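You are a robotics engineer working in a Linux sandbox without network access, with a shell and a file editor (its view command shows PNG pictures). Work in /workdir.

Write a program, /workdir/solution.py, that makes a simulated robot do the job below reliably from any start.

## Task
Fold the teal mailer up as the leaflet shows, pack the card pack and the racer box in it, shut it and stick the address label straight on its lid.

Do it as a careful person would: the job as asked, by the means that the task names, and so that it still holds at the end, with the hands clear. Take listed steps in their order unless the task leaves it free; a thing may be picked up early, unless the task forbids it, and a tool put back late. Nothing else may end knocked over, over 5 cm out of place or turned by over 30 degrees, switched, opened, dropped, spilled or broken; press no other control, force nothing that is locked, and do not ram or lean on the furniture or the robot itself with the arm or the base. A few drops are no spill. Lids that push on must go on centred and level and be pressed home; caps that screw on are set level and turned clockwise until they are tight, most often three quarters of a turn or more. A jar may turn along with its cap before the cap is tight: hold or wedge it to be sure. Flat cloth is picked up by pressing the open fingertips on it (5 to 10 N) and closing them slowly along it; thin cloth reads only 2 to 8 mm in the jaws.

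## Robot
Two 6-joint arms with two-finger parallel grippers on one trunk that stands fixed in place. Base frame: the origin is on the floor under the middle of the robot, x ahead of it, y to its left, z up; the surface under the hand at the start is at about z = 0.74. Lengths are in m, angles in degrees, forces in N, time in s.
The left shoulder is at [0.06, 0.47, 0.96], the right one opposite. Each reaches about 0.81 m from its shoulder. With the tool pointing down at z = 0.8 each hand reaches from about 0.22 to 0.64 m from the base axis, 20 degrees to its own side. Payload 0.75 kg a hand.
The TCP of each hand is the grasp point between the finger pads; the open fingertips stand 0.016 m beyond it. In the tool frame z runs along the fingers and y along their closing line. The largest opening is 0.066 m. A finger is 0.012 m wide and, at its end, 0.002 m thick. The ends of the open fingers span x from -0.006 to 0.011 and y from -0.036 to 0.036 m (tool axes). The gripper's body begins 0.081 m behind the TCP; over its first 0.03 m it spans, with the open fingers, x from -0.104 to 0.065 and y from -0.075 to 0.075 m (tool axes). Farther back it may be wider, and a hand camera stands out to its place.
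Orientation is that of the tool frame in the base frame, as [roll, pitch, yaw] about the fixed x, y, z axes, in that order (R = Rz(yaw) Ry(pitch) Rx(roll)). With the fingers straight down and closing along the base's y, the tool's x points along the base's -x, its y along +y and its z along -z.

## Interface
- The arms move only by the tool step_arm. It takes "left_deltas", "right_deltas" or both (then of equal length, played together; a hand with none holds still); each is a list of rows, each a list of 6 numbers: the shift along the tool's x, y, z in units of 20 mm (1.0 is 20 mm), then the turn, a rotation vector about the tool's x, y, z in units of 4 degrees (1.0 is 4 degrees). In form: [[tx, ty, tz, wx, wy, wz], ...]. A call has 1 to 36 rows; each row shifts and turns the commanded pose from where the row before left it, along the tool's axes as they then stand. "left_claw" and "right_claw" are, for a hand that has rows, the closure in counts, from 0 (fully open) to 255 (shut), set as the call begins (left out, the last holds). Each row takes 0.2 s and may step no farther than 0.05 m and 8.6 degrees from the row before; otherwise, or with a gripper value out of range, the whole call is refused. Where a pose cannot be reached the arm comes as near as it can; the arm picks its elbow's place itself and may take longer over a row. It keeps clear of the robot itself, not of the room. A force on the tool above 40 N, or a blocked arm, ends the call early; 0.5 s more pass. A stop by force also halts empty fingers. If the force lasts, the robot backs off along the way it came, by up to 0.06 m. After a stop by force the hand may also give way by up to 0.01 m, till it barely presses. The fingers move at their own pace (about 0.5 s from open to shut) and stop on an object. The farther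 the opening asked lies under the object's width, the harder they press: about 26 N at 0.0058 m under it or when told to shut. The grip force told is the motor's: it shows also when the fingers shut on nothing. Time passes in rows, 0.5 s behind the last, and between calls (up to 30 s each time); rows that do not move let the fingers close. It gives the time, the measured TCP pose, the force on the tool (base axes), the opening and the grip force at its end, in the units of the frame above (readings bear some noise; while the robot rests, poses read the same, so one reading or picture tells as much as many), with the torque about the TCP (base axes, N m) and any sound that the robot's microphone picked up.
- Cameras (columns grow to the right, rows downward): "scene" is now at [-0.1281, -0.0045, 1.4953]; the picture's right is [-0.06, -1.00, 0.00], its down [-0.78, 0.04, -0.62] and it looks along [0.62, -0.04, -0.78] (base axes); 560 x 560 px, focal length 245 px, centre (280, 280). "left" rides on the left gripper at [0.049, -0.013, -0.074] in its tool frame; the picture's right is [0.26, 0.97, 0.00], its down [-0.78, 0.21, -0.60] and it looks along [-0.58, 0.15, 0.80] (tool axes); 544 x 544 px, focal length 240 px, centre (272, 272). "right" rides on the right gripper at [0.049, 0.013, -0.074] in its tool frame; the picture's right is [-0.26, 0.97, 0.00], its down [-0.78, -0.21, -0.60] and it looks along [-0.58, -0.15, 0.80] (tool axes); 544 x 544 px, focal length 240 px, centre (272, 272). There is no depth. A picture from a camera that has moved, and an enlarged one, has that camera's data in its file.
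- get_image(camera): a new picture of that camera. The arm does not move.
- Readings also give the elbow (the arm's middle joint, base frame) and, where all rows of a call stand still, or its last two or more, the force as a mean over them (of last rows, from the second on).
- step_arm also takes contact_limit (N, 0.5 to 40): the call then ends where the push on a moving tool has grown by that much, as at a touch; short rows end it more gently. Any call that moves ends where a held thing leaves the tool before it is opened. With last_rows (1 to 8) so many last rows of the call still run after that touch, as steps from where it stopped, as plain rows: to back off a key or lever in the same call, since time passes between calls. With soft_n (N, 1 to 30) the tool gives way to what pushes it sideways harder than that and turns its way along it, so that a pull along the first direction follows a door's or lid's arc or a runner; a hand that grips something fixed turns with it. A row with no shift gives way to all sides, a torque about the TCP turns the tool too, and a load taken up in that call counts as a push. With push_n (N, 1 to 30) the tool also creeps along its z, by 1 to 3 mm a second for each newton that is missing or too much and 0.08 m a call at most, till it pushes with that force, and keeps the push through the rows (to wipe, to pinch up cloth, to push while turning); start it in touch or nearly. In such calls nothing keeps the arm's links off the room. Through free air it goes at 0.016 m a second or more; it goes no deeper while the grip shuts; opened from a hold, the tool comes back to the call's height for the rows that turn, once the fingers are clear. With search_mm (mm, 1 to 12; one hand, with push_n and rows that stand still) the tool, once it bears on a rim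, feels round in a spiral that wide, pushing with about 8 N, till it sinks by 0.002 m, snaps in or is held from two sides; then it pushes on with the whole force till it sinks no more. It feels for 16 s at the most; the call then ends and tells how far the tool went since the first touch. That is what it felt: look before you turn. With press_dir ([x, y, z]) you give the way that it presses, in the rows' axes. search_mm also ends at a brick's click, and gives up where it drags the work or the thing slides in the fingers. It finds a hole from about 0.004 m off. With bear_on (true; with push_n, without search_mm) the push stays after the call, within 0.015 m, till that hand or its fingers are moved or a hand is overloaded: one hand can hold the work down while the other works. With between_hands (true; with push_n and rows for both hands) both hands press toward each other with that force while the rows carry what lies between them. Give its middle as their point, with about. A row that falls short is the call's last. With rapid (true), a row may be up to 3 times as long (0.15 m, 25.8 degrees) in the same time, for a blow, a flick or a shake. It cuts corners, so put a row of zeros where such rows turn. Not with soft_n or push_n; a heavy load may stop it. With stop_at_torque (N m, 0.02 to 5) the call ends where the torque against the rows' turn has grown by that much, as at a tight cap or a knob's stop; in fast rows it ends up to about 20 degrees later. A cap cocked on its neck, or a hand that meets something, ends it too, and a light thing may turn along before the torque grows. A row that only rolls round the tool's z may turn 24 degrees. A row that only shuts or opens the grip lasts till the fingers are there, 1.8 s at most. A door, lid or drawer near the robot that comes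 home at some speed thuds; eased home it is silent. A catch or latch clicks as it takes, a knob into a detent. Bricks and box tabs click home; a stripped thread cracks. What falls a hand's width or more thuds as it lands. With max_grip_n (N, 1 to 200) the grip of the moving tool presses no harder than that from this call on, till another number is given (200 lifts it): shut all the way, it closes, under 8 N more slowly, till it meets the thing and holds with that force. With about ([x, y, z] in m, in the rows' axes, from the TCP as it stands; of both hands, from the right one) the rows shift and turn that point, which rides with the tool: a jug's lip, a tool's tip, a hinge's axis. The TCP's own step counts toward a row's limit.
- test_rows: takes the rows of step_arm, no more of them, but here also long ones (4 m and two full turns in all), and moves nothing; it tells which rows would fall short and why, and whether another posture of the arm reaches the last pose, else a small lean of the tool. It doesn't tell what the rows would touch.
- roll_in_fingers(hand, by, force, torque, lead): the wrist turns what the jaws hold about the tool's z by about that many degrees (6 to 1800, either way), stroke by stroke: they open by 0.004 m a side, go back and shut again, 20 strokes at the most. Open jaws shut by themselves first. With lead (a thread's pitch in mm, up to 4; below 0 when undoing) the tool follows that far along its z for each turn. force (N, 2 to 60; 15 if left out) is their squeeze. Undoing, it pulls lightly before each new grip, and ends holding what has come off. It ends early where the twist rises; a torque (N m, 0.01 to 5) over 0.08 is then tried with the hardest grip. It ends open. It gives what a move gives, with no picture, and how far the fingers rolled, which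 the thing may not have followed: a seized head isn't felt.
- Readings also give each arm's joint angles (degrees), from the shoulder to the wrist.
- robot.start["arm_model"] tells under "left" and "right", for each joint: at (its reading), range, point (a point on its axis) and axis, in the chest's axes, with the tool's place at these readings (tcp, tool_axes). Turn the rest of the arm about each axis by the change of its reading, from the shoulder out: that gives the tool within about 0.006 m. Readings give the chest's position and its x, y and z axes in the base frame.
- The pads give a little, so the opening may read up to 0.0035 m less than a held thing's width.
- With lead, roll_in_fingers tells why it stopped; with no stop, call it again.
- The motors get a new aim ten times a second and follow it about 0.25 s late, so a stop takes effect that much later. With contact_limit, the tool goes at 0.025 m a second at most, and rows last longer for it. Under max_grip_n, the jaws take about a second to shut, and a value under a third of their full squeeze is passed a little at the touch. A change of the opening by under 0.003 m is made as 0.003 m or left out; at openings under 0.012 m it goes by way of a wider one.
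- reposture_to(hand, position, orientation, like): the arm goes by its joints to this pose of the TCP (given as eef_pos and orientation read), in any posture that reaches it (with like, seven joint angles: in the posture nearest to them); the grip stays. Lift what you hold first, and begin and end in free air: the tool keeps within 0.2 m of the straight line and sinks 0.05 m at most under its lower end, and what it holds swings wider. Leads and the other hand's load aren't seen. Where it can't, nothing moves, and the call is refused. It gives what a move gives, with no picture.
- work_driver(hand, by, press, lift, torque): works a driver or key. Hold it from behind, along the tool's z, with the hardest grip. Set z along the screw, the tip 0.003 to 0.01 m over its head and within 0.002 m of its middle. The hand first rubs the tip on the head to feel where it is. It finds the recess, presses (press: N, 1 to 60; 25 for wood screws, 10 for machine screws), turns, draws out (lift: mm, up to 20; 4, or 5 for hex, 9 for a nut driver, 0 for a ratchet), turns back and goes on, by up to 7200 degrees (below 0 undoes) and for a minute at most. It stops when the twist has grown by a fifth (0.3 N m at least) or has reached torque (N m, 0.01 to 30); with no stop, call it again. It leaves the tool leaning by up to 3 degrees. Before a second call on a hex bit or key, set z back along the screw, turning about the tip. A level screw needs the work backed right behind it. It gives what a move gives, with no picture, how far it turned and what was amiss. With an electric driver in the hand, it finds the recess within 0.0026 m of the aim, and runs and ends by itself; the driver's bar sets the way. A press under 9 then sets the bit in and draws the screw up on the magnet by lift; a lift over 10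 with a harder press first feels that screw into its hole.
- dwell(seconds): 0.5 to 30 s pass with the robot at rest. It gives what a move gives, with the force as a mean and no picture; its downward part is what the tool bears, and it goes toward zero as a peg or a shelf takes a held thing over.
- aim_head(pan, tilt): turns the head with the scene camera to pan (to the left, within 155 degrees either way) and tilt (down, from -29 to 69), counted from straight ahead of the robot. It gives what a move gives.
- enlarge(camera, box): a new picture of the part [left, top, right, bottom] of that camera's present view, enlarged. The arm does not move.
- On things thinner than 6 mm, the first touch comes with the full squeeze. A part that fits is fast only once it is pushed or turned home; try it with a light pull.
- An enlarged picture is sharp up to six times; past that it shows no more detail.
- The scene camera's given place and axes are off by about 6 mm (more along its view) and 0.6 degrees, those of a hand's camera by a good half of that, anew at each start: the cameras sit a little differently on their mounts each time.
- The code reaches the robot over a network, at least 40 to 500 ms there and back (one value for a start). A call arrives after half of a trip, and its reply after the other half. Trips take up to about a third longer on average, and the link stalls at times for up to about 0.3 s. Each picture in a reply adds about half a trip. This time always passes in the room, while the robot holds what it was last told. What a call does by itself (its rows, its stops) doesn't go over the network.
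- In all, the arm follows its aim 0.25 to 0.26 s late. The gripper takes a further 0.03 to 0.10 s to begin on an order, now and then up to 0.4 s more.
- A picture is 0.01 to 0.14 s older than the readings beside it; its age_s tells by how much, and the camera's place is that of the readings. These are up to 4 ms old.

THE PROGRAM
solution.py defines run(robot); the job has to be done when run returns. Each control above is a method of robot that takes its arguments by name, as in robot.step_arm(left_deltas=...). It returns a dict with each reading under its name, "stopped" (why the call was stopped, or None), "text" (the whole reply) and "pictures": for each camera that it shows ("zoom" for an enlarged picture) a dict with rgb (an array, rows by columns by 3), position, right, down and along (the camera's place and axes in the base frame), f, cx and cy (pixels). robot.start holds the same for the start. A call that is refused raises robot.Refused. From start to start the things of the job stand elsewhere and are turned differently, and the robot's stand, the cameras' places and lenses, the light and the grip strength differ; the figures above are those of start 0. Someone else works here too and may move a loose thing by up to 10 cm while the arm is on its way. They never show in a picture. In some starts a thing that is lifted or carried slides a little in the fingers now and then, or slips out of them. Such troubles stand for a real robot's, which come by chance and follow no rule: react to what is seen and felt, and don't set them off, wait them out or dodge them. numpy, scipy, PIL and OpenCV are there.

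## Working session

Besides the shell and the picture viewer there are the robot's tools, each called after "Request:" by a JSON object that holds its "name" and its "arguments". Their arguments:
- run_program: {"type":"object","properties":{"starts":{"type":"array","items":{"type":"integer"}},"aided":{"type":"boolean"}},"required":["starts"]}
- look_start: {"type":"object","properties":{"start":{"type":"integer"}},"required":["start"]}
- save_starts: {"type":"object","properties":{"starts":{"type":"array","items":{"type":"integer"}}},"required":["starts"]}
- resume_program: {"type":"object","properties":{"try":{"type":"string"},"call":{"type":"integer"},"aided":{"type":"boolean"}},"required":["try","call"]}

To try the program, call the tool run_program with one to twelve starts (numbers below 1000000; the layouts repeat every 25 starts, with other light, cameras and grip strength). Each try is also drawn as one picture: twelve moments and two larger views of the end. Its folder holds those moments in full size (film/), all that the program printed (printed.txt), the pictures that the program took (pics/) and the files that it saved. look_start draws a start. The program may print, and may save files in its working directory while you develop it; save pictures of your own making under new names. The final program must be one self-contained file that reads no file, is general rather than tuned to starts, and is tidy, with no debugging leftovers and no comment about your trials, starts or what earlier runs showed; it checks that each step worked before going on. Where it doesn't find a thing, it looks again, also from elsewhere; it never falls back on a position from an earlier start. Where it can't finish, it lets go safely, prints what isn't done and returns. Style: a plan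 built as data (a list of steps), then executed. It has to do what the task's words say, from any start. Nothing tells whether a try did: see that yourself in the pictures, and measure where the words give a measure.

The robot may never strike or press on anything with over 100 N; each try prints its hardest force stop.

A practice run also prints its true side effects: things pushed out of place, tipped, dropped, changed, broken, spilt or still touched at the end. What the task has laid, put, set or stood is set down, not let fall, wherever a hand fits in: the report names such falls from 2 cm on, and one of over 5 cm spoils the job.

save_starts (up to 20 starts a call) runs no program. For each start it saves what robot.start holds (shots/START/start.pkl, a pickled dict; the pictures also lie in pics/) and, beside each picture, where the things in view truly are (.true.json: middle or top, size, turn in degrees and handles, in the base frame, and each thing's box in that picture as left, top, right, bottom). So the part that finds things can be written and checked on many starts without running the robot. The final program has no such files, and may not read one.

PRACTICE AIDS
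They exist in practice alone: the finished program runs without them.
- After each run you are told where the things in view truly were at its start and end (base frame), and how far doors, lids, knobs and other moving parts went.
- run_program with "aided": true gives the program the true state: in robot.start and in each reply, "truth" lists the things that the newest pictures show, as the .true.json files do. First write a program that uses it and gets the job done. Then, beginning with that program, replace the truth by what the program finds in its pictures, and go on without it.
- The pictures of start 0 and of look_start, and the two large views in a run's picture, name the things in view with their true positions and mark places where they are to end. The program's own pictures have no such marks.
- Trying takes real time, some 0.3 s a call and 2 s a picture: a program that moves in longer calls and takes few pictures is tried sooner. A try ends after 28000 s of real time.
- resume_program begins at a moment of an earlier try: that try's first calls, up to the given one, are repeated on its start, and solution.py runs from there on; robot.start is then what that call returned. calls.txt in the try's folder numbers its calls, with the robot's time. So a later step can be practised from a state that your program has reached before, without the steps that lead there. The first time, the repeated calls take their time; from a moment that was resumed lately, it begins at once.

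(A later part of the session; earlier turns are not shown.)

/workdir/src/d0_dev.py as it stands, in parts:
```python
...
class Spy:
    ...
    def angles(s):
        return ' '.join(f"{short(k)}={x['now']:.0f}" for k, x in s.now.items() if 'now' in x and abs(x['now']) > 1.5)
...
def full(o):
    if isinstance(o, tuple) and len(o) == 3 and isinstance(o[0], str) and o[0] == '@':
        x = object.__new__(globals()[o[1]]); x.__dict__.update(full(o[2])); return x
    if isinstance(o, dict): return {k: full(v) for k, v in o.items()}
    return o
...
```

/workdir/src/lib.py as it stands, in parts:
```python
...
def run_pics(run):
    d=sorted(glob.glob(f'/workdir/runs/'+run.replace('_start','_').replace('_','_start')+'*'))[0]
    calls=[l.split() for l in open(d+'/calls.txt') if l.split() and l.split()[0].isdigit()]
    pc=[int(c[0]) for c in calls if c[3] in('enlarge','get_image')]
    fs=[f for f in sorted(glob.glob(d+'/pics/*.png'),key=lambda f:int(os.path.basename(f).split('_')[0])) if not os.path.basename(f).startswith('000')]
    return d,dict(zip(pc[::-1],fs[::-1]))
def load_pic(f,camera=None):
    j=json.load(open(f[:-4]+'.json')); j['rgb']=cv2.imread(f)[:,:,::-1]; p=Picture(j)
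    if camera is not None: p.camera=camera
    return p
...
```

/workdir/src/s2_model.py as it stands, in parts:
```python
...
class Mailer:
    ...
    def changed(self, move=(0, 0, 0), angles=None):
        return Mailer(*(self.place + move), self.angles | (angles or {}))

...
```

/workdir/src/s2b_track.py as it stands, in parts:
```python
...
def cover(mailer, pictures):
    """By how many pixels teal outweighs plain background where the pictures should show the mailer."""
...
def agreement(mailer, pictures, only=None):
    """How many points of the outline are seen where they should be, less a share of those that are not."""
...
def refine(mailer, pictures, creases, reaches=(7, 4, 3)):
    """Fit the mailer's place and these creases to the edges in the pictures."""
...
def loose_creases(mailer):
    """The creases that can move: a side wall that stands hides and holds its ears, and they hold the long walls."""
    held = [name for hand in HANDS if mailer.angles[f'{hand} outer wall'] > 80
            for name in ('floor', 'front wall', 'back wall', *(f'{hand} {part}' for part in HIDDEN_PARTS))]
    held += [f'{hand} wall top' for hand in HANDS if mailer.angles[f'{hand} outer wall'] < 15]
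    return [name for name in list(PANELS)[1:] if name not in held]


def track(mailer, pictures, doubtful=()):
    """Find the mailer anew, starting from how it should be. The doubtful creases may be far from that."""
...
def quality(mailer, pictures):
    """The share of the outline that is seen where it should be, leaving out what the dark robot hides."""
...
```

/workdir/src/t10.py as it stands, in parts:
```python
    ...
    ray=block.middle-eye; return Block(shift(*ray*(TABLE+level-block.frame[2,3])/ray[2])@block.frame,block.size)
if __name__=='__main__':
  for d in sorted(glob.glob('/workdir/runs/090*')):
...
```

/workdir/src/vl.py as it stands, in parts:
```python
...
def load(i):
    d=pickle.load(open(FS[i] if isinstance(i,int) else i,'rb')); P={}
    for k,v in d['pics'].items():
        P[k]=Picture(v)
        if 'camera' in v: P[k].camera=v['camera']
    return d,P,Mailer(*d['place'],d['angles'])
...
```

View /workdir/v/a.png

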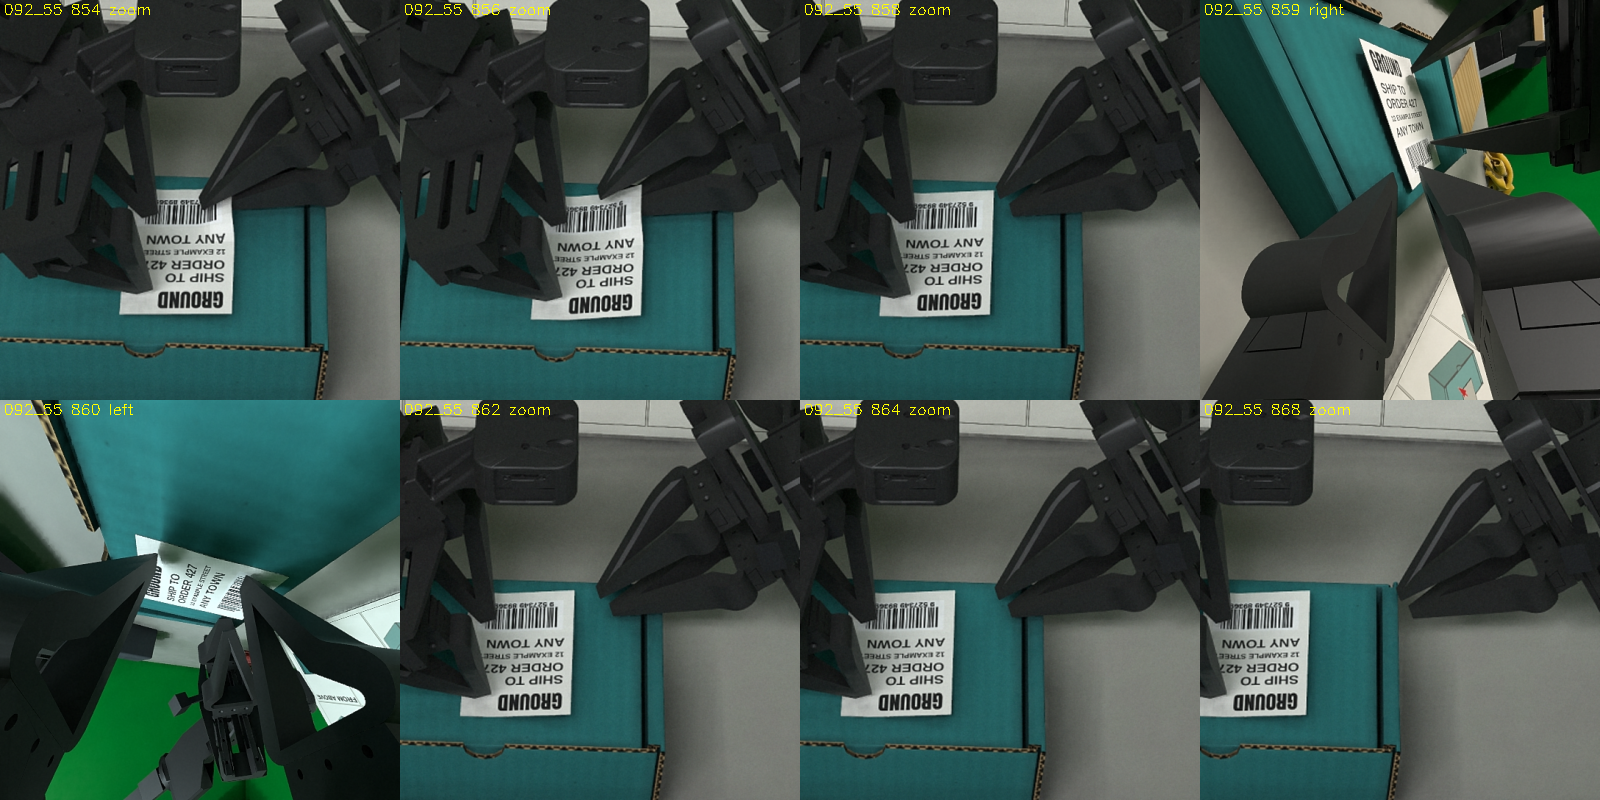

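```bash
cd /workdir/src; cat s2b_track.py; cat lib.py
```

```text
SIDE_PARTS = ('outer wall', 'wall top', 'inner wall')
HIDDEN_PARTS = ('front ear', 'back ear', 'wall top', 'inner wall')


def with_descendants(name):
    return [name] + [each for child, panel in PANELS.items() if panel.parent == name for each in with_descendants(child)]


def cover(mailer, pictures):
    """By how many pixels teal outweighs plain background where the pictures should show the mailer."""
    footprint, total = mailer.footprint(), 0.0
    ends = np.cumsum([len(corners) for corners in footprint])
    for picture in pictures:
        mask = np.zeros(picture.evidence.shape, np.uint8)
        pixels = (np.clip(picture.pixels(np.vstack(footprint)), -2000, 2000) * 8).astype(np.int32)
        for corners in np.split(pixels, ends[:-1]):
            cv2.fillConvexPoly(mask, corners, 1, shift=4)
        total += 4 * np.vdot(mask, picture.evidence)
    return total


def agreement(mailer, pictures, only=None):
    """How many points of the outline are seen where they should be, less a share of those that are not."""
    frames, total = mailer.frames(), 0.0
    for picture in pictures:
        outline = Outline(mailer, picture, only).search(4)
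        total += np.exp(-(outline.misfit(frames) / 2.5) ** 2).sum() - 0.3 * len(outline.found)
    return total


def climb(mailer, pictures):
    """Shift and turn the mailer, in ever smaller steps, onto the teal in the pictures."""
    score = cover(mailer, pictures)
    for size in (32, 16, 8, 4, 2):
        for _ in range(12):
            others = [mailer.changed(way * step) for way in (1, -1) for step in np.diag([size, size, size / 3])]
            scores = [cover(other, pictures) for other in others]
            if max(scores) <= score:
                break
            mailer, score = others[np.argmax(scores)], max(scores)
    return mailer


def scan_crease(mailer, pictures, name, closely):
    """Try a crease at all angles. It stays near its present one unless the pictures speak for another."""
    now = mailer.angles[name]
    angles = np.r_[now + vec(0, -2, 2, -5, 5), np.arange(-30, 93 if name == 'lid' else 125, 4 if closely else 8)]
    others = [mailer.changed(angles={name: angle}) for angle in angles]
    scores = vec(*(cover(other, pictures) for other in others))
    scores += (60 if closely else 400) * np.exp(-((angles - now) / 8) ** 2)
    if closely:
        for i in np.flatnonzero(scores > scores.max() - 1000):
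            scores[i] += 40 * (agreement(others[i], pictures, with_descendants(name)) + 100)
    return others[scores.argmax()]


def scan_side(mailer, pictures, hand):
    """Try the three creases of a side flap together."""
    names = [f'{hand} {part}' for part in SIDE_PARTS]
    others = [mailer] + [mailer.changed(angles=dict(zip(names, angles)))
                         for angles in itertools.product(range(0, 91, 15), range(0, 91, 18), range(0, 109, 18))]
    scores = vec(*(cover(other, pictures) for other in others))
    scores[0] += 400
    return others[scores.argmax()]


def refine(mailer, pictures, creases, reaches=(7, 4, 3)):
    """Fit the mailer's place and these creases to the edges in the pictures."""
    def varied(x):
        return mailer.changed(x[:3], {name: mailer.angles[name] + change for name, change in zip(creases, x[3:])})

    def residuals(x):
        frames = varied(x).frames()
        return np.concatenate([outline.misfit(frames) for outline in outlines])

    for reach in reaches:
        outlines = [Outline(mailer, picture).search(reach) for picture in pictures]
        if sum(outline.found.sum() for outline in outlines) < 40:
            raise Setback('the mailer is not in view')
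        mailer = varied(robust_fit(residuals, 3 + len(creases), max(0.8, reach / 4), [8, 8, 3] + [2] * len(creases))[0])
        mailer.angles['lid'] = min(mailer.angles['lid'], 91)
    return mailer


def loose_creases(mailer):
    """The creases that can move: a side wall that stands hides and holds its ears, and they hold the long walls."""
    held = [name for hand in HANDS if mailer.angles[f'{hand} outer wall'] > 80
            for name in ('floor', 'front wall', 'back wall', *(f'{hand} {part}' for part in HIDDEN_PARTS))]
    held += [f'{hand} wall top' for hand in HANDS if mailer.angles[f'{hand} outer wall'] < 15]
    return [name for name in list(PANELS)[1:] if name not in held]


def track(mailer, pictures, doubtful=()):
    """Find the mailer anew, starting from how it should be. The doubtful creases may be far from that."""
    guess = mailer
    for _ in range(3):
        mailer = before = climb(mailer, pictures)
        for name in loose_creases(mailer):
            mailer = scan_crease(mailer, pictures, name, False)
        for hand in HANDS:
            if 15 < mailer.angles[f'{hand} outer wall'] <= 80 or mailer.angles[f'{hand} outer wall'] < before.angles[f'{hand} outer wall']:
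                mailer = scan_side(mailer, pictures, hand)
        if mailer.angles == before.angles:
            break
    mailer = refine(mailer, pictures, loose_creases(mailer))
    for name in loose_creases(mailer):
        if name in doubtful or abs(mailer.angles[name] - guess.angles[name]) > 6:
            mailer = scan_crease(mailer, pictures, name, True)
    return refine(mailer, pictures, loose_creases(mailer))


def quality(mailer, pictures):
    """The share of the outline that is seen where it should be, leaving out what the dark robot hides."""
    frames, seen, due = mailer.frames(), 0, 1
    for picture in pictures:
        outline = Outline(mailer, picture).search(4)
        inside = outline.expected - 3 * outline.normal
        hidden = (Picture.sample(picture.tint, inside) < 0.2) & (Picture.sample(picture.light, inside) < picture.dim)
        seen, due = seen + (np.abs(outline.misfit(frames)) < 2).sum(), due + (~hidden | outline.found).sum()
    return seen / due


def rove(mailer, pictures):
    """The best of many places round the one where the mailer was."""
    moves = itertools.product(range(-120, 121, 40), range(-120, 121, 40), range(-60, 61, 15))
    return max(map(mailer.changed, moves), key=lambda other: cover(other, pictures))
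import os,glob; os.environ['OFFLINE']='1'
for f in sorted(glob.glob('/workdir/src/s[0-9]*.py'))+['/workdir/src/d0_dev.py']: exec(compile(open(f).read(),f,'exec'))
def start(s): return pickle.load(open(f'/workdir/shots/{s}/start.pkl','rb'))
import json
def things(s,cam='scene'): return {x['name']:x for x in json.load(open(f'/workdir/shots/{s}/pics/000_{cam}.true.json'))['things']}
def true_mailer(s):
    t=things(s)['teal mailer']; return Mailer(t['centre'][0]*1000,t['centre'][1]*1000,t['yaw']+90)
from scipy.optimize import nnls
def box(x,y,z): return np.array([[a,b,c] for a in x for b in y for c in z],float)
def mailer_parts(m): return {n:carry(f,[[x,y,z] for x,y in p.corners for z in (0,3)]) for f,(n,p) in zip(m.frames(),PANELS.items())}
def hand_parts(G,w,h):
    f=np.vstack([box((-a,a),(i,o),(z,)) for z,a,i,o in ((0,5.5,0,2.5),(-57,24,4,25),(-70,28,5,26),(-97,21,7,26))])+[0,w/2,0]; s=-13 if h=='left' else 13
    P={'f+':f,'f-':f*[1,-1,1],'rail':box((-22,22),(-75,75),(-97,-122)),'cube':box((22,62),(s-13,s+13),(-88,-112)),'d405':box((-115,-40),(-22,22),(-113,-160)),
       'motor':box((-40,15),(-20,20),(-122,-155)),'wrist':box((-28,28),(-28,28),(-155,-235))}
    return {k:carry(G,v) for k,v in P.items()}
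def cdist(a,b):
    ca,cb=a.mean(0),b.mean(0); lo=norm(ca-cb)-norm(a-ca,axis=1).max()-norm(b-cb,axis=1).max()
    if lo>50: return lo
    Mx=np.zeros((5,len(a)+len(b))); Mx[:3]=np.vstack([a-ca,ca-b]).T/1000; Mx[3,:len(a)]=30; Mx[4,len(a):]=30
    return nnls(Mx,[0,0,0,30,30],maxiter=2000)[1]*1000
PLATFORM=box((-300,178),(-700,700),(770,833))
ARM={h:Arm(h,start(13)) for h in HANDS}
def short(n): return ''.join(x[0] for x in n.split()) if ' ' in n else n
def gaps(m,hands,extra={},thr=12,ik=True):
    Pm=mailer_parts(m); H={h:hand_parts(G,w,h) for h,(G,w) in hands.items()}; out={}
    for h,(G,w) in hands.items():
        if ik:
            a=ARM[h]
            try:
                q=a.joints_for(G); mg=np.degrees(np.minimum(q-a.limits[:,0],a.limits[:,1]-q))
                if mg.min()<6: out[f'{h[0]} IK{mg.argmin()}']=mg.min()
                fr=np.eye(4); pt=[]
                for ax,p,an in zip(a.axes,a.points,q-a.zero):
                    pt.append(carry(fr,p)); fr=fr@about(p,ax,np.degrees(an))
                H[h]['arm']=np.vstack([box(*[(-25,25)]*3)+pt[4],box(*[(-30,30)]*3)+pt[2]])
            except Setback: out[h[0]+' IK']=-1
        for k,v in H[h].items():
            if k[0]!='f': out[f'{h[0]}.{k}-table']=v[:,2].min()-740
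            for n,p in {**Pm,'platform':PLATFORM,**extra}.items(): out[f"{h[0]}.{k}-{short(n)}"]=cdist(v,p)
    if len(H)==2:
        for k,v in H['left'].items():
            for n,p in H['right'].items(): out[f'l.{k}-r.{n}']=cdist(v,p)
    return {k:round(v) for k,v in out.items() if v<thr or 'IK' in k}
def draw(m,hands,name='/workdir/v/b.png',extra={},size=420,span=520):
    """three orthographic views"""
    from scipy.spatial import ConvexHull
    parts=[(v,(160,150,20)) for v in mailer_parts(m).values()]+[(v,(0,120,230)) for v in extra.values()]
    for h,(G,w) in hands.items(): parts+=[(v,(60,60,200) if h=='left' else (60,60,60)) for v in hand_parts(G,w,h).values()]
    ims=[]; c=carry(m.frame,(20,0,0))
    for A_ in (np.array([[0,-1,0],[-1,0,0]]),np.array([[0,-1,0],[0,0,-1]]),np.array([[1,0,0],[0,0,-1]])):
        im=np.full((size,size,3),255,np.uint8); o=c+(0,0,span*.35*(A_[1,2]!=0))
        for v,col in parts:
            p=((v-o)@A_.T*size/span+size/2); cv2.polylines(im,[cv2.convexHull((p*16).astype(np.int32))],True,col,1,cv2.LINE_AA,4)
        ims.append(im)
    im=np.hstack(ims)
    if name: cv2.imwrite(name,im)
    return im
def optimise(f,x0,sig,n=600,seed=0):
    """maximise f by a small evolution strategy"""
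    rg=np.random.default_rng(seed); x=np.array(x0,float); sig=np.array(sig,float); best=(f(x),x.copy()); s=sig.copy()
    for g in range(n//20):
        X=x+s*rg.standard_normal((20,len(x))); v=np.array([f(a) for a in X]); i=np.argsort(-v)[:5]
        if v[i[0]]>best[0]: best=(v[i[0]],X[i[0]].copy())
        s=0.7*s+0.3*np.sqrt(((X[i]-x)**2).mean(0)); x=X[i].mean(0)
    return best
class DryRig(Rig):
    """kinematic stand-in that reports reach and clearance"""
    def __init__(s,job,thr=6):
        s.job=job; s.arm={h:Arm(h,start(13)) for h in HANDS}; s.thr=thr; s.heard=''; s.n=0; s.extra={}; s.skip=(); s.frames=[]; s.robot=None
        for h in HANDS: s.anchor(h,park_pose(h))
    def anchor(s,h,tip,flipped=False):
        a=s.arm[h]; a.q=a.joints_for(tip,flipped=flipped); a.goal=tip; a.synced=True
    def settle(s,*a,**k): pass
    def grip(s,h,w,**k): s.arm[h].width=w
    def move(s,goals,stride=25.0,width=None,force=None,free=False,rest=1,**o):
        goals={h:g if isinstance(g,list) else [g] for h,g in goals.items()}
        ways=s.in_step({h:s.arm[h].goal for h in goals},goals,20,8); out={}
        for h,w in (width or {}).items(): s.arm[h].width=w
        for i in range(1,len(next(iter(ways.values())))):
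            for h in ways:
                a=s.arm[h]; q=a.joints_for(ways[h][i],a.q); j=np.degrees(np.abs(q-a.q).max()); a.q=q; a.goal=ways[h][i]
                mg=np.degrees(np.minimum(q-a.limits[:,0],a.limits[:,1]-q))
                if mg.min()<8: out[f'{h[0]}.IK{mg.argmin()}']=min(out.get(f'{h[0]}.IK{mg.argmin()}',99),round(mg.min()))
                if j>25: out[f'{h[0]}.jump']=round(j)
            for k,v in gaps(s.job.mailer,{h:(a.goal,a.width) for h,a in s.arm.items()},s.extra,30,False).items():
                two='-r.' in k
                if (v<s.thr or two and v<25) and not any(k[2]=='f' and k.endswith('-'+x) for x in s.skip): out[k]=min(out.get(k,99),v)
        s.n+=1; s.frames.append((s.job.mailer,{h:(a.goal,a.width) for h,a in s.arm.items()}))
        if out: print(s.n,' '.join(f'{k}={v}' for k,v in out.items()))
def dry(m,thr=6):
    j=object.__new__(Job); j.mailer=m; j.rig=DryRig(j,thr); j.look=lambda *a,**k:None; j.say=lambda *a,**k:None; return j
def worst(m,hands,skip=(),extra={}):
    g=gaps(m,hands,extra,thr=60)
    g={k:(-50 if v<0 else v*2) if 'IK' in k else v-20*('-r.' in k) for k,v in g.items() if not any(k[2]=='f' and k.endswith('-'+x) for x in skip)}
    k=min(g,key=g.get) if g else None
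    return (g[k],k) if g else (60,None)
DryRig.call=lambda *a,**k:None
def judge(states,skip=(),extra={},show=False):
    """worst clearance over successive states, with joint continuity"""
    q={}; out=[]
    for m,H in states:
        g=gaps(m,H,extra,thr=60,ik=False)
        g={k:v-15*('-r.' in k) for k,v in g.items() if not any(k[2]=='f' and k.endswith('-'+x) for x in skip)}
        for h,(G,w) in H.items():
            a=ARM[h]
            try:
                q[h]=a.joints_for(G,q.get(h)); mg=np.degrees(np.minimum(q[h]-a.limits[:,0],a.limits[:,1]-q[h])); g[f'{h[0]}.IK{mg.argmin()}']=round(mg.min()); g[h[0]+'.sing']=round(abs(np.degrees(q[h][4])))
                a.joints_for(shift(12,-12*SIDE[h],0)@G,q[h])
            except Setback: g[h[0]+'.IK']=-40
        k=min(g,key=g.get); out.append((g[k],k))
    if show: print(out)
    v=np.array([v for v,k in out]); return v.min()+0.02*np.minimum(v,25).sum()
def best(f,x0s,sig,skip,n=240,cost=lambda x:0,extra={}):
    for x0 in x0s:
        b=optimise(lambda x:judge(f(x),skip,extra)-cost(x),x0,sig,n); print(np.round(b[1]),end=' '); judge(f(b[1]),skip,extra,True)
class IKRig(DryRig):
    """reach only: worst joint margin, least wrist bend, worst jump"""
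    def move(s,goals,stride=25.0,width=None,force=None,free=False,rest=1,**o):
        goals={h:g if isinstance(g,list) else [g] for h,g in goals.items()}
        ways=s.in_step({h:s.arm[h].goal for h in goals},goals,40,12)
        for h in ways:
            a=s.arm[h]
            for t in ways[h][1:]:
                q=a.joints_for(t,a.q); a.q=q; a.goal=t
                mg=np.degrees(np.minimum(q-a.limits[:,0],a.limits[:,1]-q))
                if mg.min()<s.mg[0]: s.mg=(mg.min(),h[0]+str(mg.argmin()))
                if t[2,3]<TABLE+150: s.sing=min(s.sing,abs(np.degrees(q[4])))
def reach(f,m):
    j=dry(m); j.rig.__class__=IKRig; j.rig.mg=(99,''); j.rig.sing=99
    try: f(j)
    except Setback as e: return 'X'+str(e)[4]+str(e).split('reach')[-1].replace(' ','').replace('.',' ')
    return f'{j.rig.mg[0]:.0f}{j.rig.mg[1]}/{j.rig.sing:.0f}'
def layout(s):
    t=things(s); l=t['address label']; y=l['yaw']; c=vec(*l['centre'][:2])*1000+42*vec(cos(y+90),sin(y+90))
    F=carry(on_table(*c,y),box((-60,60),(-59,59),(0,77)))
    a,b=(vec(*t[k]['centre'][:2])*1000 for k in ('card pack','racer box')); yb=t['card pack']['yaw']-3
    B=carry(on_table(*(a+b)/2,yb),box((-65,65),(-135,135),(0,9)))
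    I=[carry(on_table(*a,t['card pack']['yaw']),box((-28,28),(-45,45),(9,27))),carry(on_table(*b,t['racer box']['yaw']),box((-47,47),(-20,20),(9,31)))]
    return F,B,I
TRAY={'back wall':89,'front wall':90}|{f'{h} {p}':90 for h in HANDS for p in ('front ear','back ear','outer wall','wall top','inner wall')}
def qs(h,G,near=None):
    try: return np.degrees(ARM[h].joints_for(G,near)).round().astype(int)
    except Setback: return 'X'
def run_pics(run):
    d=sorted(glob.glob(f'/workdir/runs/'+run.replace('_start','_').replace('_','_start')+'*'))[0]
    calls=[l.split() for l in open(d+'/calls.txt') if l.split() and l.split()[0].isdigit()]
    pc=[int(c[0]) for c in calls if c[3] in('enlarge','get_image')]
    fs=[f for f in sorted(glob.glob(d+'/pics/*.png'),key=lambda f:int(os.path.basename(f).split('_')[0])) if not os.path.basename(f).startswith('000')]
    return d,dict(zip(pc[::-1],fs[::-1]))
def load_pic(f,camera=None):
    j=json.load(open(f[:-4]+'.json')); j['rgb']=cv2.imread(f)[:,:,::-1]; p=Picture(j)
    if camera is not None: p.camera=camera
    return p
def load_ck(d,n): return restore(open(f'{d}/ck_{n}.pkl','rb').read(),None)
def hand_pic(f,arm):
    p=load_pic(f); q=arm.solve(p.camera@inv(arm.told_mount),arm.EASY)[0]; p.q=q; p.camera=arm.true_tool(q)@arm.mount; p.tip=arm.true_tool(q)@TIP; return p
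import re
def thing_lines(d):
    ck=None
    for l in open(d+'/log.txt'):
        if l.startswith('== '): ck=int(l.split()[1]); k=0
        m=re.match(r'  thing (\d+) (\w+) +\[(.*?)\] (-?\d+) err \[(.*?)\] (\S+)(.*)',l)
        if m: yield ck,int(m[1]),m[2],vec(*m[3].split()),float(m[4]),vec(*m[5].split()),float(m[6]),m[7].strip()
```

```bash
cd /workdir/src; cat s2_model.py; cat t9.py
```

```text
# ---------------------------------------------------------------- the mailer and how it is seen

CARD = 3.0


class Panel:
    """A convex piece of card, hinged to its parent along the side from its last corner to its first."""

    def __init__(self, parent, corners, creases=()):
        self.parent = parent
        self.corners = np.array(corners, float)
        sides = np.roll(self.corners, -1, 0) - self.corners
        normals = np.column_stack([sides[:, 1], -sides[:, 0]]) / norm(sides, axis=1)[:, None]
        self.normals = normals * np.sign(normals[0] @ (self.corners[0] - self.corners.mean(0)))
        self.bounds = (self.normals * self.corners).sum(1)
        self.hinge = np.r_[self.corners[0], CARD / 2]
        self.axis = np.cross(EZ, np.r_[self.normals[-1], 0])
        marks = [(*(self.corners[i] + side * share), *self.normals[i], i not in creases and i != len(sides) - 1)
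                 for i, side in enumerate(sides) if norm(side) > 8
                 for share in np.linspace(0, 1, int(norm(side) / 5) + 3)[1:-1]]
        self.marks = np.array(marks)            # points on the outline: place, outward normal, whether it is cut


def mailer_panels():
    def whole(half):
        return half + [(x, -y) for x, y in reversed(half)]

    panels = {
        'floor': Panel(None, whole([(-56.5, 93.2), (56.5, 93.2)]), (0, 1, 2)),
        'front wall': Panel('floor', whole([(-56.5, 90), (-121.4, 90)]), (0, 2)),
        'back wall': Panel('floor', whole([(56.5, 90), (121.4, 90)]), (0, 1, 2)),
        'lid': Panel('back wall', whole([(121.4, 82), (231.4, 82)]), (0, 1, 2)),
        'tuck flap': Panel('lid', whole([(231.4, 77.4), (273, 77.4), (281.3, 74.3), (287.1, 68.6), (291.3, 57)])),
    }
    ear = [(60, 90), (60.4, 138.3), (63, 142.5), (103.8, 142.5), (117.8, 116.3), (119.6, 90)]
    wing = [(125.8, 82), (127.1, 93), (132.2, 104), (140.1, 114), (153.1, 125.8), (171, 138.2), (206.1, 138.2),
            (225.5, 82)]
    for hand, side in SIDE.items():
        for name, parent, corners, creases in (
                ('front ear', 'front wall', [(-x, y) for x, y in ear], ()),
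                ('back ear', 'back wall', ear, ()),
                ('outer wall', 'floor', [(-57.9, 93.2), (-57.9, 158.2), (57.9, 158.2), (57.9, 93.2)], (1,)),
                ('wall top', f'{hand} outer wall', [(-54, 158.2), (-54, 165), (54, 165), (54, 158.2)], (1,)),
                ('inner wall', f'{hand} wall top', [(-54, 165), (-50.9, 228.7), (50.9, 228.7), (54, 165)], ()),
                ('wing', 'lid', wing, ())):
            panels[f'{hand} {name}'] = Panel(parent, [(x, y * side) for x, y in corners], creases)
    return panels


PANELS = mailer_panels()


class Mailer:
    """Where the mailer lies and how far each of its creases is folded."""

    def __init__(self, x, y, yaw, angles=None):
        self.place = vec(x, y, yaw)
        self.angles = dict.fromkeys(PANELS, 0.0) | (angles or {})

    @property
    def frame(self):
        return on_table(*self.place)

    def changed(self, move=(0, 0, 0), angles=None):
        return Mailer(*(self.place + move), self.angles | (angles or {}))

    def frames(self):
        frames = {None: self.frame}
        for name, panel in PANELS.items():
            frames[name] = frames[panel.parent] @ about(panel.hinge, panel.axis, self.angles[name])
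        return np.array([frames[name] for name in PANELS])

    def spot(self, panel, point):
        """Where a point, given as it lies on the flat blank, has gone with its panel."""
        return carry(self.frames()[list(PANELS).index(panel)], point)

    def holds(self, point):
        return (np.abs(carry(inv(self.frame), point)[:2]) < (56, 86)).all()

    def footprint(self):
        """Corners of each panel in the world."""
        return [carry(frame, np.c_[panel.corners, np.zeros(len(panel.corners))])
                for frame, panel in zip(self.frames(), PANELS.values())]

    def depth(self, eye, rays):
        """How many ray lengths from the eye each ray meets a face of the card."""
        nearest = np.full(len(rays), np.inf)
        for frame, panel in zip(self.frames(), PANELS.values()):
            origin, way = (eye - frame[:3, 3]) @ frame[:3, :3], rays @ frame[:3, :3]
            reach = (CARD * (origin[2] > 0) - origin[2]) / np.where(np.abs(way[:, 2]) < 1e-9, 1e-9, way[:, 2])
            spots = origin[:2] + way[:, :2] * reach[:, None]
            inside = (spots @ panel.normals.T < panel.bounds + 0.3).all(1) & (reach > 0)
            nearest = np.where(inside, np.minimum(nearest, reach), nearest)
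        return nearest


class Outline:
    """The points of a mailer's outline that a picture should show as an edge of its teal faces."""

    def __init__(self, mailer, picture, only=None):
        self.picture = picture
        eye, frames, rows = picture.camera[:3, 3], mailer.frames(), []
        for i, (name, panel) in enumerate(PANELS.items()):
            local = carry(inv(frames[i]), eye)
            if (only is None or name in only) and abs(local[2]) > 0.12 * norm(local - panel.hinge):
                level = CARD * (local[2] > 0)
                rows += [(i, x, y, level, nx, ny, 0, cut) for x, y, nx, ny, cut in panel.marks]
        rows = np.array(rows).reshape(-1, 8)
        self.panel, self.local = rows[:, 0].astype(int), rows[:, 1:4]
        points = self.points(frames)
        outward = np.einsum('nij,nj->ni', frames[self.panel, :3, :3], rows[:, 4:7])
        along = np.einsum('nij,nj->ni', frames[self.panel, :3, :3], np.cross(EZ, rows[:, 4:7]))
        pixels = picture.pixels(points)
        tangent = picture.pixels(points + along) - pixels
        normal = np.column_stack([tangent[:, 1], -tangent[:, 0]]) / (norm(tangent, axis=1)[:, None] + 1e-9)
        normal *= np.sign((normal * (picture.pixels(points + outward) - pixels)).sum(1))[:, None]
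        distance = carry(inv(picture.camera), points)[:, 2]
        beyond = [picture.rays(pixels + normal * (least + past * picture.focal / np.maximum(distance, 20))[:, None])
                  for least, past in ((0.2, 0.5), (1, 1.2), (2, 2.5))]
        depths = mailer.depth(eye, np.vstack([points - eye, *beyond])).reshape(4, -1)
        unhidden = depths[0] > 1 - 1.5 / np.maximum(distance, 5)
        edge_on_view = (rows[:, 7] > 0) & (((eye - points) * outward).sum(1) > 0.35 * norm(eye - points, axis=1))
        keep = (distance > 25) & unhidden & (np.isinf(depths[1:]).all(0) | edge_on_view & (depths[1:3] > distance + 2).all(0))
        keep &= ((pixels > 6) & (pixels < vec(*picture.teal.shape[::-1]) - 6)).all(1)
        self.panel, self.local, self.normal, self.expected = self.panel[keep], self.local[keep], normal[keep], pixels[keep]

    def points(self, frames):
        return np.einsum('nij,nj->ni', frames[self.panel, :3, :3], self.local) + frames[self.panel, :3, 3]

    def search(self, reach):
        """Look across the outline, this many pixels either way, for the place where the teal ends."""
        steps = np.arange(-reach - 3, reach + 3.1, 0.5)
        line = self.expected[:, None] + self.normal[:, None] * steps[:, None]
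        teal, tint, light = (Picture.sample(layer, line) for layer in
                             (self.picture.teal, self.picture.tint, self.picture.light))
        with np.errstate(invalid='ignore'):
            drop = teal[:, 4:-8] - teal[:, 8:-4]
            real = (tint[:, 1:-11] > 0.2) & (drop > 0.3 * teal[:, 1:-11]) & (light[:, 11:-1] > 0.45 * light[:, 1:-11])
        score = np.where(real, drop, 0) * (1 - 0.4 * np.abs(steps[6:-6]) / reach)
        best, each = score.argmax(1), np.arange(len(score))
        window = np.stack([teal[each, best + k] for k in range(2, 11)], 1)
        share = np.clip((window - window[:, -1:]) / (window[:, :1] - window[:, -1:] + 1e-6), 0, 1)
        offset = steps[best + 2] + (share.sum(1) - 0.5) * 0.5
        self.found = (score[each, best] > 7) & np.isfinite(offset)
        self.seen = self.expected + self.normal * np.nan_to_num(offset)[:, None]
        return self

    def misfit(self, frames, camera=None):
        pixels = self.picture.pixels(self.points(frames), camera)
        return ((pixels - self.seen) * self.normal).sum(1)[self.found]


def robust_fit(residuals, count, scale, prior=None, rounds=3):
    """A few reweighted Gauss-Newton rounds from zero. Returns the values and their information matrix."""
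    x = np.zeros(count)
    pull = np.diag(1 / np.asarray(prior if prior is not None else [1e3] * count, float) ** 2)
    base = residuals(x)
    jacobian = np.column_stack([(residuals(step * 0.01) - base) / 0.01 for step in np.eye(count)])
    for _ in range(rounds):
        now = residuals(x)
        weighted = jacobian.T / (scale ** 2 + now ** 2)
        information = weighted @ jacobian
        x = x - np.linalg.solve(information + pull, weighted @ now + pull @ x)
    return x, information


def find_flat(picture):
    """Search the whole table top in a picture for the flat blank."""
    cell, size = 4.0, 161
    x, y = np.meshgrid(np.arange(-150, 900, cell), np.arange(-700, 700, cell), indexing='ij')
    tint = Picture.sample(picture.tint, picture.pixels(np.stack([x, y, np.full_like(x, TABLE + CARD)], -1)))
    light = Picture.sample(picture.light, picture.pixels(np.stack([x, y, np.full_like(x, TABLE + CARD)], -1)))
    evidence = (np.nan_to_num(tint) > 0.25) * 1.0 - ((np.nan_to_num(tint) < 0.12) & (np.nan_to_num(light) > 90))
    best = (-np.inf, None)
    for yaw in range(-180, 180, 3):
        shape = np.zeros((size, size), np.uint8)
        for corners in Mailer(0, 0, yaw).footprint():
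            cv2.fillConvexPoly(shape, np.round(corners[:, 1::-1] / cell + size // 2).astype(np.int32), 1)
        score = cv2.matchTemplate(evidence.astype(np.float32), shape.astype(np.float32), cv2.TM_CCORR) / shape.sum()
        i, j = np.unravel_index(score.argmax(), score.shape)
        if score[i, j] > best[0]:
            best = (score[i, j], Mailer(x[i + size // 2, 0], y[0, j + size // 2], yaw))
    if best[0] < 0.4:
        raise Setback('the flat mailer is not in view')
    return best[1]


def fit_camera(mailer, picture, reaches=(30, 20, 12, 6, 4, 3)):
    """Move the picture's camera to where the known mailer says it was. Returns the information on that pose."""
    frames = mailer.frames()
    for reach in reaches:
        outline = Outline(mailer, picture).search(reach)
        if outline.found.sum() < 40:
            return None
        x, information = robust_fit(lambda x: outline.misfit(frames, picture.camera @ nudge(x)), 6,
                                    max(0.4, reach / 5), [20, 20, 20, 5, 5, 5])
        picture.camera = picture.camera @ nudge(x)
    close = np.abs(outline.misfit(frames)) < 0.8
    return information if close.sum() > 60 and close.mean() > 0.75 else None
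from lib import *
import sys
note=lambda *a:None
for s in range(25):
    m=true_mailer(s); F,B,I=layout(s); j=Job.__new__(Job); j.rig=DryRig(j); j.obstacles=[(outline_of(F),75),(outline_of(B),31)]
    feeder,board=F[:,1].max(),B[:,1].min()
    src=open('s5_plan.py').read(); a=src.index('    flat = max('); exec('if 1:\n'+src[a:src.index("    note('survey'")],dict(globals(),job=j,feeder=feeder,board=board))
    out=[]
    for work,m0 in (('back ear',m),('back wall',Mailer(*(j.places['back ear']+(5,0,8)),{'back wall':61})),('back wall',Mailer(*(j.places['back ear']+(5,0,22)),{'back wall':61})),('front wall',Mailer(*(j.places['back wall']+(-8,0,-4)),{'back wall':91}))):
        j.mailer=m0; st=placed(work); seq=''
        for n in range(12):
            if st.done(j,n): break
            try: h,stages,way,w,_=best_shove(j,j.places[work])
            except Setback: seq+='X'; break
            d=(way[-1]-way[0])[:2,3]; j.mailer=stages[-1]
            seq+='d' if w else h[0].upper()+('+' if d[0]>15 else '-' if d[0]<-15 else 'y')
        out.append(seq)
    print(s,*out,end=' | ',flush=True)
```

```bash
cd /workdir/src; cat > t11.py <<'EOF'
from lib import *
import sys
def load_look(run,n):
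    d,m=run_pics(run); L=pickle.load(open(f'{d}/look_{n}.pkl','rb'))
    pics=[load_pic(m[k],c) for k,c in zip((n-2,n-1,n),L['cams'])]
    return d,L,pics
if __name__=='__main__':
  for run,n in [('091_55',857),('091_55',902),('091_55',808)]:
    d,L,pics=load_look(run,n); m=full(L['seen']); print(run,n,m.place.round(1),round(m.angles['lid']),'true',L['truth']['lid']['now'],loose_creases(m))
    for a in (91,85,80,76,70,60):
        g=m.changed(angles={'lid':a,'tuck flap':90+(90-a)*0.6})
        r=refine(g,pics,['lid'])
        print('  ',a,'cover',round(cover(g,pics)),'agree',round(agreement(g,pics)),'->',r.place.round(1),round(r.angles['lid']),round(agreement(r,pics)),round(quality(r,pics),2),round(cover(r,pics)))
    for f in ({}, {'lid':90}):
        r=track(m.changed(angles={'lid':90}),pics,f); print('  track',f,round(r.angles['lid']))
EOF
OMP_NUM_THREADS=1 python3 t11.py
```

```text
091_55 857 [ 443.3 -145.2  -10.9] 88 true 75.9 ['lid', 'tuck flap', 'left outer wall', 'left wing', 'right outer wall', 'right wing']
   91 cover 35896 agree 219 -> [ 443.  -145.1  -10.9] 91 220 0.89 35888
   85 cover 35896 agree 219 -> [ 443.  -145.1  -10.9] 86 220 0.88 35888
   80 cover 36052 agree 221 -> [ 443.3 -145.2  -10.9] 77 204 0.89 36108
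   76 cover 36112 agree 224 -> [ 442.9 -145.1  -10.9] 77 231 0.89 36104
   70 cover 35792 agree 208 -> [ 442.9 -145.1  -10.9] 77 232 0.9 36104
   60 cover 35116 agree 193 -> [ 442.8 -145.1  -10.9] 66 202 0.78 35544
  track {} 91
  track {'lid': 90} 90
091_55 902 [ 443.3 -145.2  -11. ] 90 true 75.9 ['lid', 'tuck flap', 'left outer wall', 'left wing', 'right outer wall', 'right wing']
   91 cover 36480 agree 214 -> [ 443.  -145.1  -11. ] 91 216 0.86 36472
   85 cover 36480 agree 213 -> [ 442.9 -145.1  -10.9] 86 216 0.86 36472
   80 cover 36648 agree 215 -> [ 443.2 -145.2  -11. ] 77 199 0.87 36700
   76 cover 36696 agree 222 -> [ 442.8 -145.1  -10.9] 77 226 0.87 36692
   70 cover 36376 agree 204 -> [ 442.8 -145.1  -10.9] 77 227 0.87 36692
   60 cover 35748 agree 189 -> [ 442.7 -145.1  -10.9] 65 197 0.76 36016
  track {} 90
  track {'lid': 90} 90
091_55 808 [396.5  14.1  -2.2] 86 true 91.5 ['lid', 'tuck flap', 'left outer wall', 'left wing', 'right outer wall', 'right wing']
   91 cover 55472 agree 231 -> [396.5  14.1  -2.2] 91 232 0.96 55460
   85 cover 55464 agree 230 -> [396.4  14.1  -2.2] 86 232 0.96 55456
   80 cover 54900 agree 206 -> [396.4  14.1  -2.2] 85 231 0.96 55452
   76 cover 54216 agree 196 -> [396.4  14.1  -2.2] 84 222 0.93 55392
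   70 cover 53232 agree 185 -> [396.3  14.1  -2.2] 77 200 0.88 54408
   60 cover 51704 agree 177 -> [396.2  14.1  -2.2] 68 184 0.81 52812
  track {} 91
  track {'lid': 90} 86
```

```bash
cd /workdir/src; for d in /workdir/runs/08[5-9]* /workdir/runs/09[01]*; do awk -v n=$(basename $d) '/^== /{s=$0; sub(/^== [0-9]+ t[0-9]+ r[0-9]+ /,"",s)} /jump/{ if (s !~ /slide|pack the/) print n, s, "|", $0} /has been moved/{print n, s, "|", $0}' $d/log.txt; done | cut -c1-170 | head -70
```

```text
085_start28 roll the left side wall over the ears till its tabs click #0.0 |    jump 374 teal mailer [ 1.  3. 18.] 0 tilt 8
085_start28 roll the left side wall over the ears till its tabs click #0.0 |    jump 377 teal mailer [  1.  -2. -16.] 0 tilt 1
085_start28 roll the right side wall over the ears till its tabs click #0.0 |    jump 488 teal mailer [ 1. -4. 22.] 0 tilt 7
085_start28 roll the right side wall over the ears till its tabs click #0.0 |    jump 491 teal mailer [  0.   2. -21.] 0 tilt 0
085_start29 roll the left side wall over the ears till its tabs click #0.0 |    jump 344 teal mailer [ 1.  1. 16.] 0 tilt 7
085_start29 roll the left side wall over the ears till its tabs click #0.0 |    jump 347 teal mailer [  0.   0. -15.] 0 tilt 1
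085_start29 roll the right side wall over the ears till its tabs click #0.0 |    jump 460 teal mailer [ 0. -4. 19.] 0 tilt 6
085_start29 roll the right side wall over the ears till its tabs click #0.0 |    jump 463 teal mailer [  1.   4. -19.] -1 tilt 0
085_start32 roll the left side wall over the ears till its tabs click #0.0 |    jump 331 teal mailer [-1.  5. 16.] 0 tilt 7
085_start32 roll the left side wall over the ears till its tabs click #0.0 |    jump 334 teal mailer [  1.  -2. -16.] 0 tilt 0
085_start32 roll the right side wall over the ears till its tabs click #0.0 |    jump 448 teal mailer [ 0. -4. 20.] 0 tilt 7
085_start32 roll the right side wall over the ears till its tabs click #0.0 |    jump 451 teal mailer [ -1.   2. -20.] -1 tilt 0
085_start33 roll the left side wall over the ears till its tabs click #0.0 |    jump 384 teal mailer [ 1.  3. 17.] 0 tilt 8
085_start33 roll the left side wall over the ears till its tabs click #0.0 |    jump 387 teal mailer [ -2.  -1. -17.] 0 tilt 0
085_start33 roll the right side wall over the ears till its tabs click #0.0 |    jump 502 teal mailer [ 0. -4. 18.] 0 tilt 6
085_start33 roll the right side wall over the ears till its tabs click #0.0 |    jump 505 teal mailer [  2.   1. -17.] 0 tilt 0
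085_start33 take the label off its feeder #0.0 | SETBACK the label has been moved
085_start33 take the label off its feeder #0.25 | SETBACK the label has been moved
085_start33 take the label off its feeder #0.5 | SETBACK the label has been moved
085_start34 roll the left side wall over the ears till its tabs click #0.0 |    jump 363 teal mailer [ 2.  1. 19.] 0 tilt 8
085_start34 roll the left side wall over the ears till its tabs click #0.0 |    jump 366 teal mailer [ -2.  -2. -18.] 0 tilt 0
085_start34 roll the right side wall over the ears till its tabs click #0.0 |    jump 483 teal mailer [ 0. -3. 20.] 0 tilt 7
085_start34 roll the right side wall over the ears till its tabs click #0.0 |    jump 486 teal mailer [  1.   2. -20.] 0 tilt 0
085_start37 fold the back wall #0.0 |    jump 148 teal mailer [16. -3.  0.] 9 tilt 0
085_start37 roll the left side wall over the ears till its tabs click #0.0 |    jump 391 teal mailer [ 0.  3. 17.] 0 tilt 8
085_start37 roll the left side wall over the ears till its tabs click #0.0 |    jump 394 teal mailer [  1.  -1. -17.] 0 tilt 0
085_start37 roll the right side wall over the ears till its tabs click #0.0 |    jump 510 teal mailer [-1. -1. 16.] 0 tilt 6
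085_start37 roll the right side wall over the ears till its tabs click #0.0 |    jump 513 teal mailer [  2.  -1. -16.] -1 tilt 0
085_start37 pack the card pack #0.0 | SETBACK the card pack has been moved
085_start39 fold the back wall #0.0 |    jump 159 teal mailer [ 26. -10.   0.] 14 tilt 0
085_start39 roll the left side wall over the ears till its tabs click #0.0 |    jump 403 teal mailer [ 2.  3. 18.] 0 tilt 8
085_start39 roll the left side wall over the ears till its tabs click #0.0 |    jump 406 teal mailer [ -1.  -2. -17.] 0 tilt 0
085_start39 roll the right side wall over the ears till its tabs click #0.0 |    jump 512 teal mailer [ 2. -4. 20.] 0 tilt 7
085_start39 roll the right side wall over the ears till its tabs click #0.0 |    jump 515 teal mailer [ -2.   1. -18.] -1 tilt 1
085_start41 roll the left side wall over the ears till its tabs click #0.0 |    jump 402 teal mailer [ 0.  5. 19.] 0 tilt 8
085_start41 roll the left side wall over the ears till its tabs click #0.0 |    jump 405 teal mailer [ -1.  -2. -17.] 0 tilt 1
085_start41 roll the right side wall over the ears till its tabs click #0.0 |    jump 516 teal mailer [ 0. -5. 21.] 1 tilt 6
085_start41 roll the right side wall over the ears till its tabs click #0.0 |    jump 519 teal mailer [ -1.   2. -20.] 0 tilt 0
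088_start20 take the label off its feeder #0.0 | SETBACK the label has been moved
088_start20 take the label off its feeder #0.25 | SETBACK the label has been moved
088_start20 take the label off its feeder #0.5 | SETBACK the label has been moved
088_start20 take the label off its feeder #0.75 | SETBACK the label has been moved
090_start36 roll the left side wall over the ears till its tabs click #0.0 |    jump 382 teal mailer [ 3.  5. 18.] 0 tilt 8
090_start36 roll the left side wall over the ears till its tabs click #0.0 |    jump 385 teal mailer [ -1.   1. -16.] 0 tilt 1
090_start36 roll the right side wall over the ears till its tabs click #0.0 |    jump 499 teal mailer [ 0. -4. 21.] 1 tilt 7
090_start36 roll the right side wall over the ears till its tabs click #0.0 |    jump 502 teal mailer [ -1.   3. -21.] 0 tilt 0
090_start36 pack the card pack #0.0 | SETBACK the card pack has been moved
090_start40 fold the back wall #0.0 |    jump 160 teal mailer [18. -9.  0.] 11 tilt 0
090_start40 roll the left side wall over the ears till its tabs click #0.0 |    jump 401 teal mailer [ 3.  6. 17.] 0 tilt 8
090_start40 roll the left side wall over the ears till its tabs click #0.0 |    jump 404 teal mailer [ -3.  -3. -16.] 0 tilt 0
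090_start40 roll the right side wall over the ears till its tabs click #0.0 |    jump 512 teal mailer [ 1. -3. 17.] 1 tilt 6
090_start40 roll the right side wall over the ears till its tabs click #0.0 |    jump 515 teal mailer [ -1.   2. -17.] 0 tilt 0
090_start42 roll the left side wall over the ears till its tabs click #0.0 |    jump 322 teal mailer [ 2.  2. 15.] -1 tilt 7
090_start42 roll the left side wall over the ears till its tabs click #0.0 |    jump 325 teal mailer [  0.  -1. -15.] 0 tilt 0
090_start42 roll the right side wall over the ears till its tabs click #0.0 |    jump 431 teal mailer [ 1. -4. 19.] 0 tilt 7
090_start42 roll the right side wall over the ears till its tabs click #0.0 |    jump 434 teal mailer [  0.   2. -19.] 0 tilt 0
090_start43 roll the left side wall over the ears till its tabs click #0.0 |    jump 399 teal mailer [ 2.  3. 16.] 0 tilt 7
090_start43 roll the left side wall over the ears till its tabs click #0.0 |    jump 402 teal mailer [ -1.  -1. -16.] 0 tilt 0
090_start43 roll the right side wall over the ears till its tabs click #0.0 |    jump 511 teal mailer [ 1. -5. 21.] 0 tilt 7
090_start43 roll the right side wall over the ears till its tabs click #0.0 |    jump 514 teal mailer [  1.   1. -20.] -1 tilt 0
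090_start45 roll the left side wall over the ears till its tabs click #0.0 |    jump 363 teal mailer [ 2.  4. 18.] 0 tilt 8
090_start45 roll the left side wall over the ears till its tabs click #0.0 |    jump 366 teal mailer [ -1.  -1. -17.] 0 tilt 1
090_start45 roll the right side wall over the ears till its tabs click #0.0 |    jump 474 teal mailer [ 1. -4. 20.] 1 tilt 7
090_start45 roll the right side wall over the ears till its tabs click #0.0 |    jump 477 teal mailer [ -1.   2. -19.] 0 tilt 0
090_start45 pack the card pack #0.0 | SETBACK the card pack has been moved
090_start46 fold the back wall #0.0 |    jump 133 teal mailer [19. -6.  0.] 10 tilt 0
090_start46 roll the left side wall over the ears till its tabs click #0.0 |    jump 362 teal mailer [ 3.  3. 15.] 0 tilt 7
090_start46 roll the left side wall over the ears till its tabs click #0.0 |    jump 365 teal mailer [ -3.  -3. -15.] 0 tilt 0
090_start46 roll the right side wall over the ears till its tabs click #0.0 |    jump 470 teal mailer [ 1. -3. 19.] 0 tilt 6
090_start46 roll the right side wall over the ears till its tabs click #0.0 |    jump 473 teal mailer [  0.   0. -19.] 0 tilt 0awk: fatal: cannot open file `/workdir/runs/089_start20/log.txt' for reading: No such file or directory
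```

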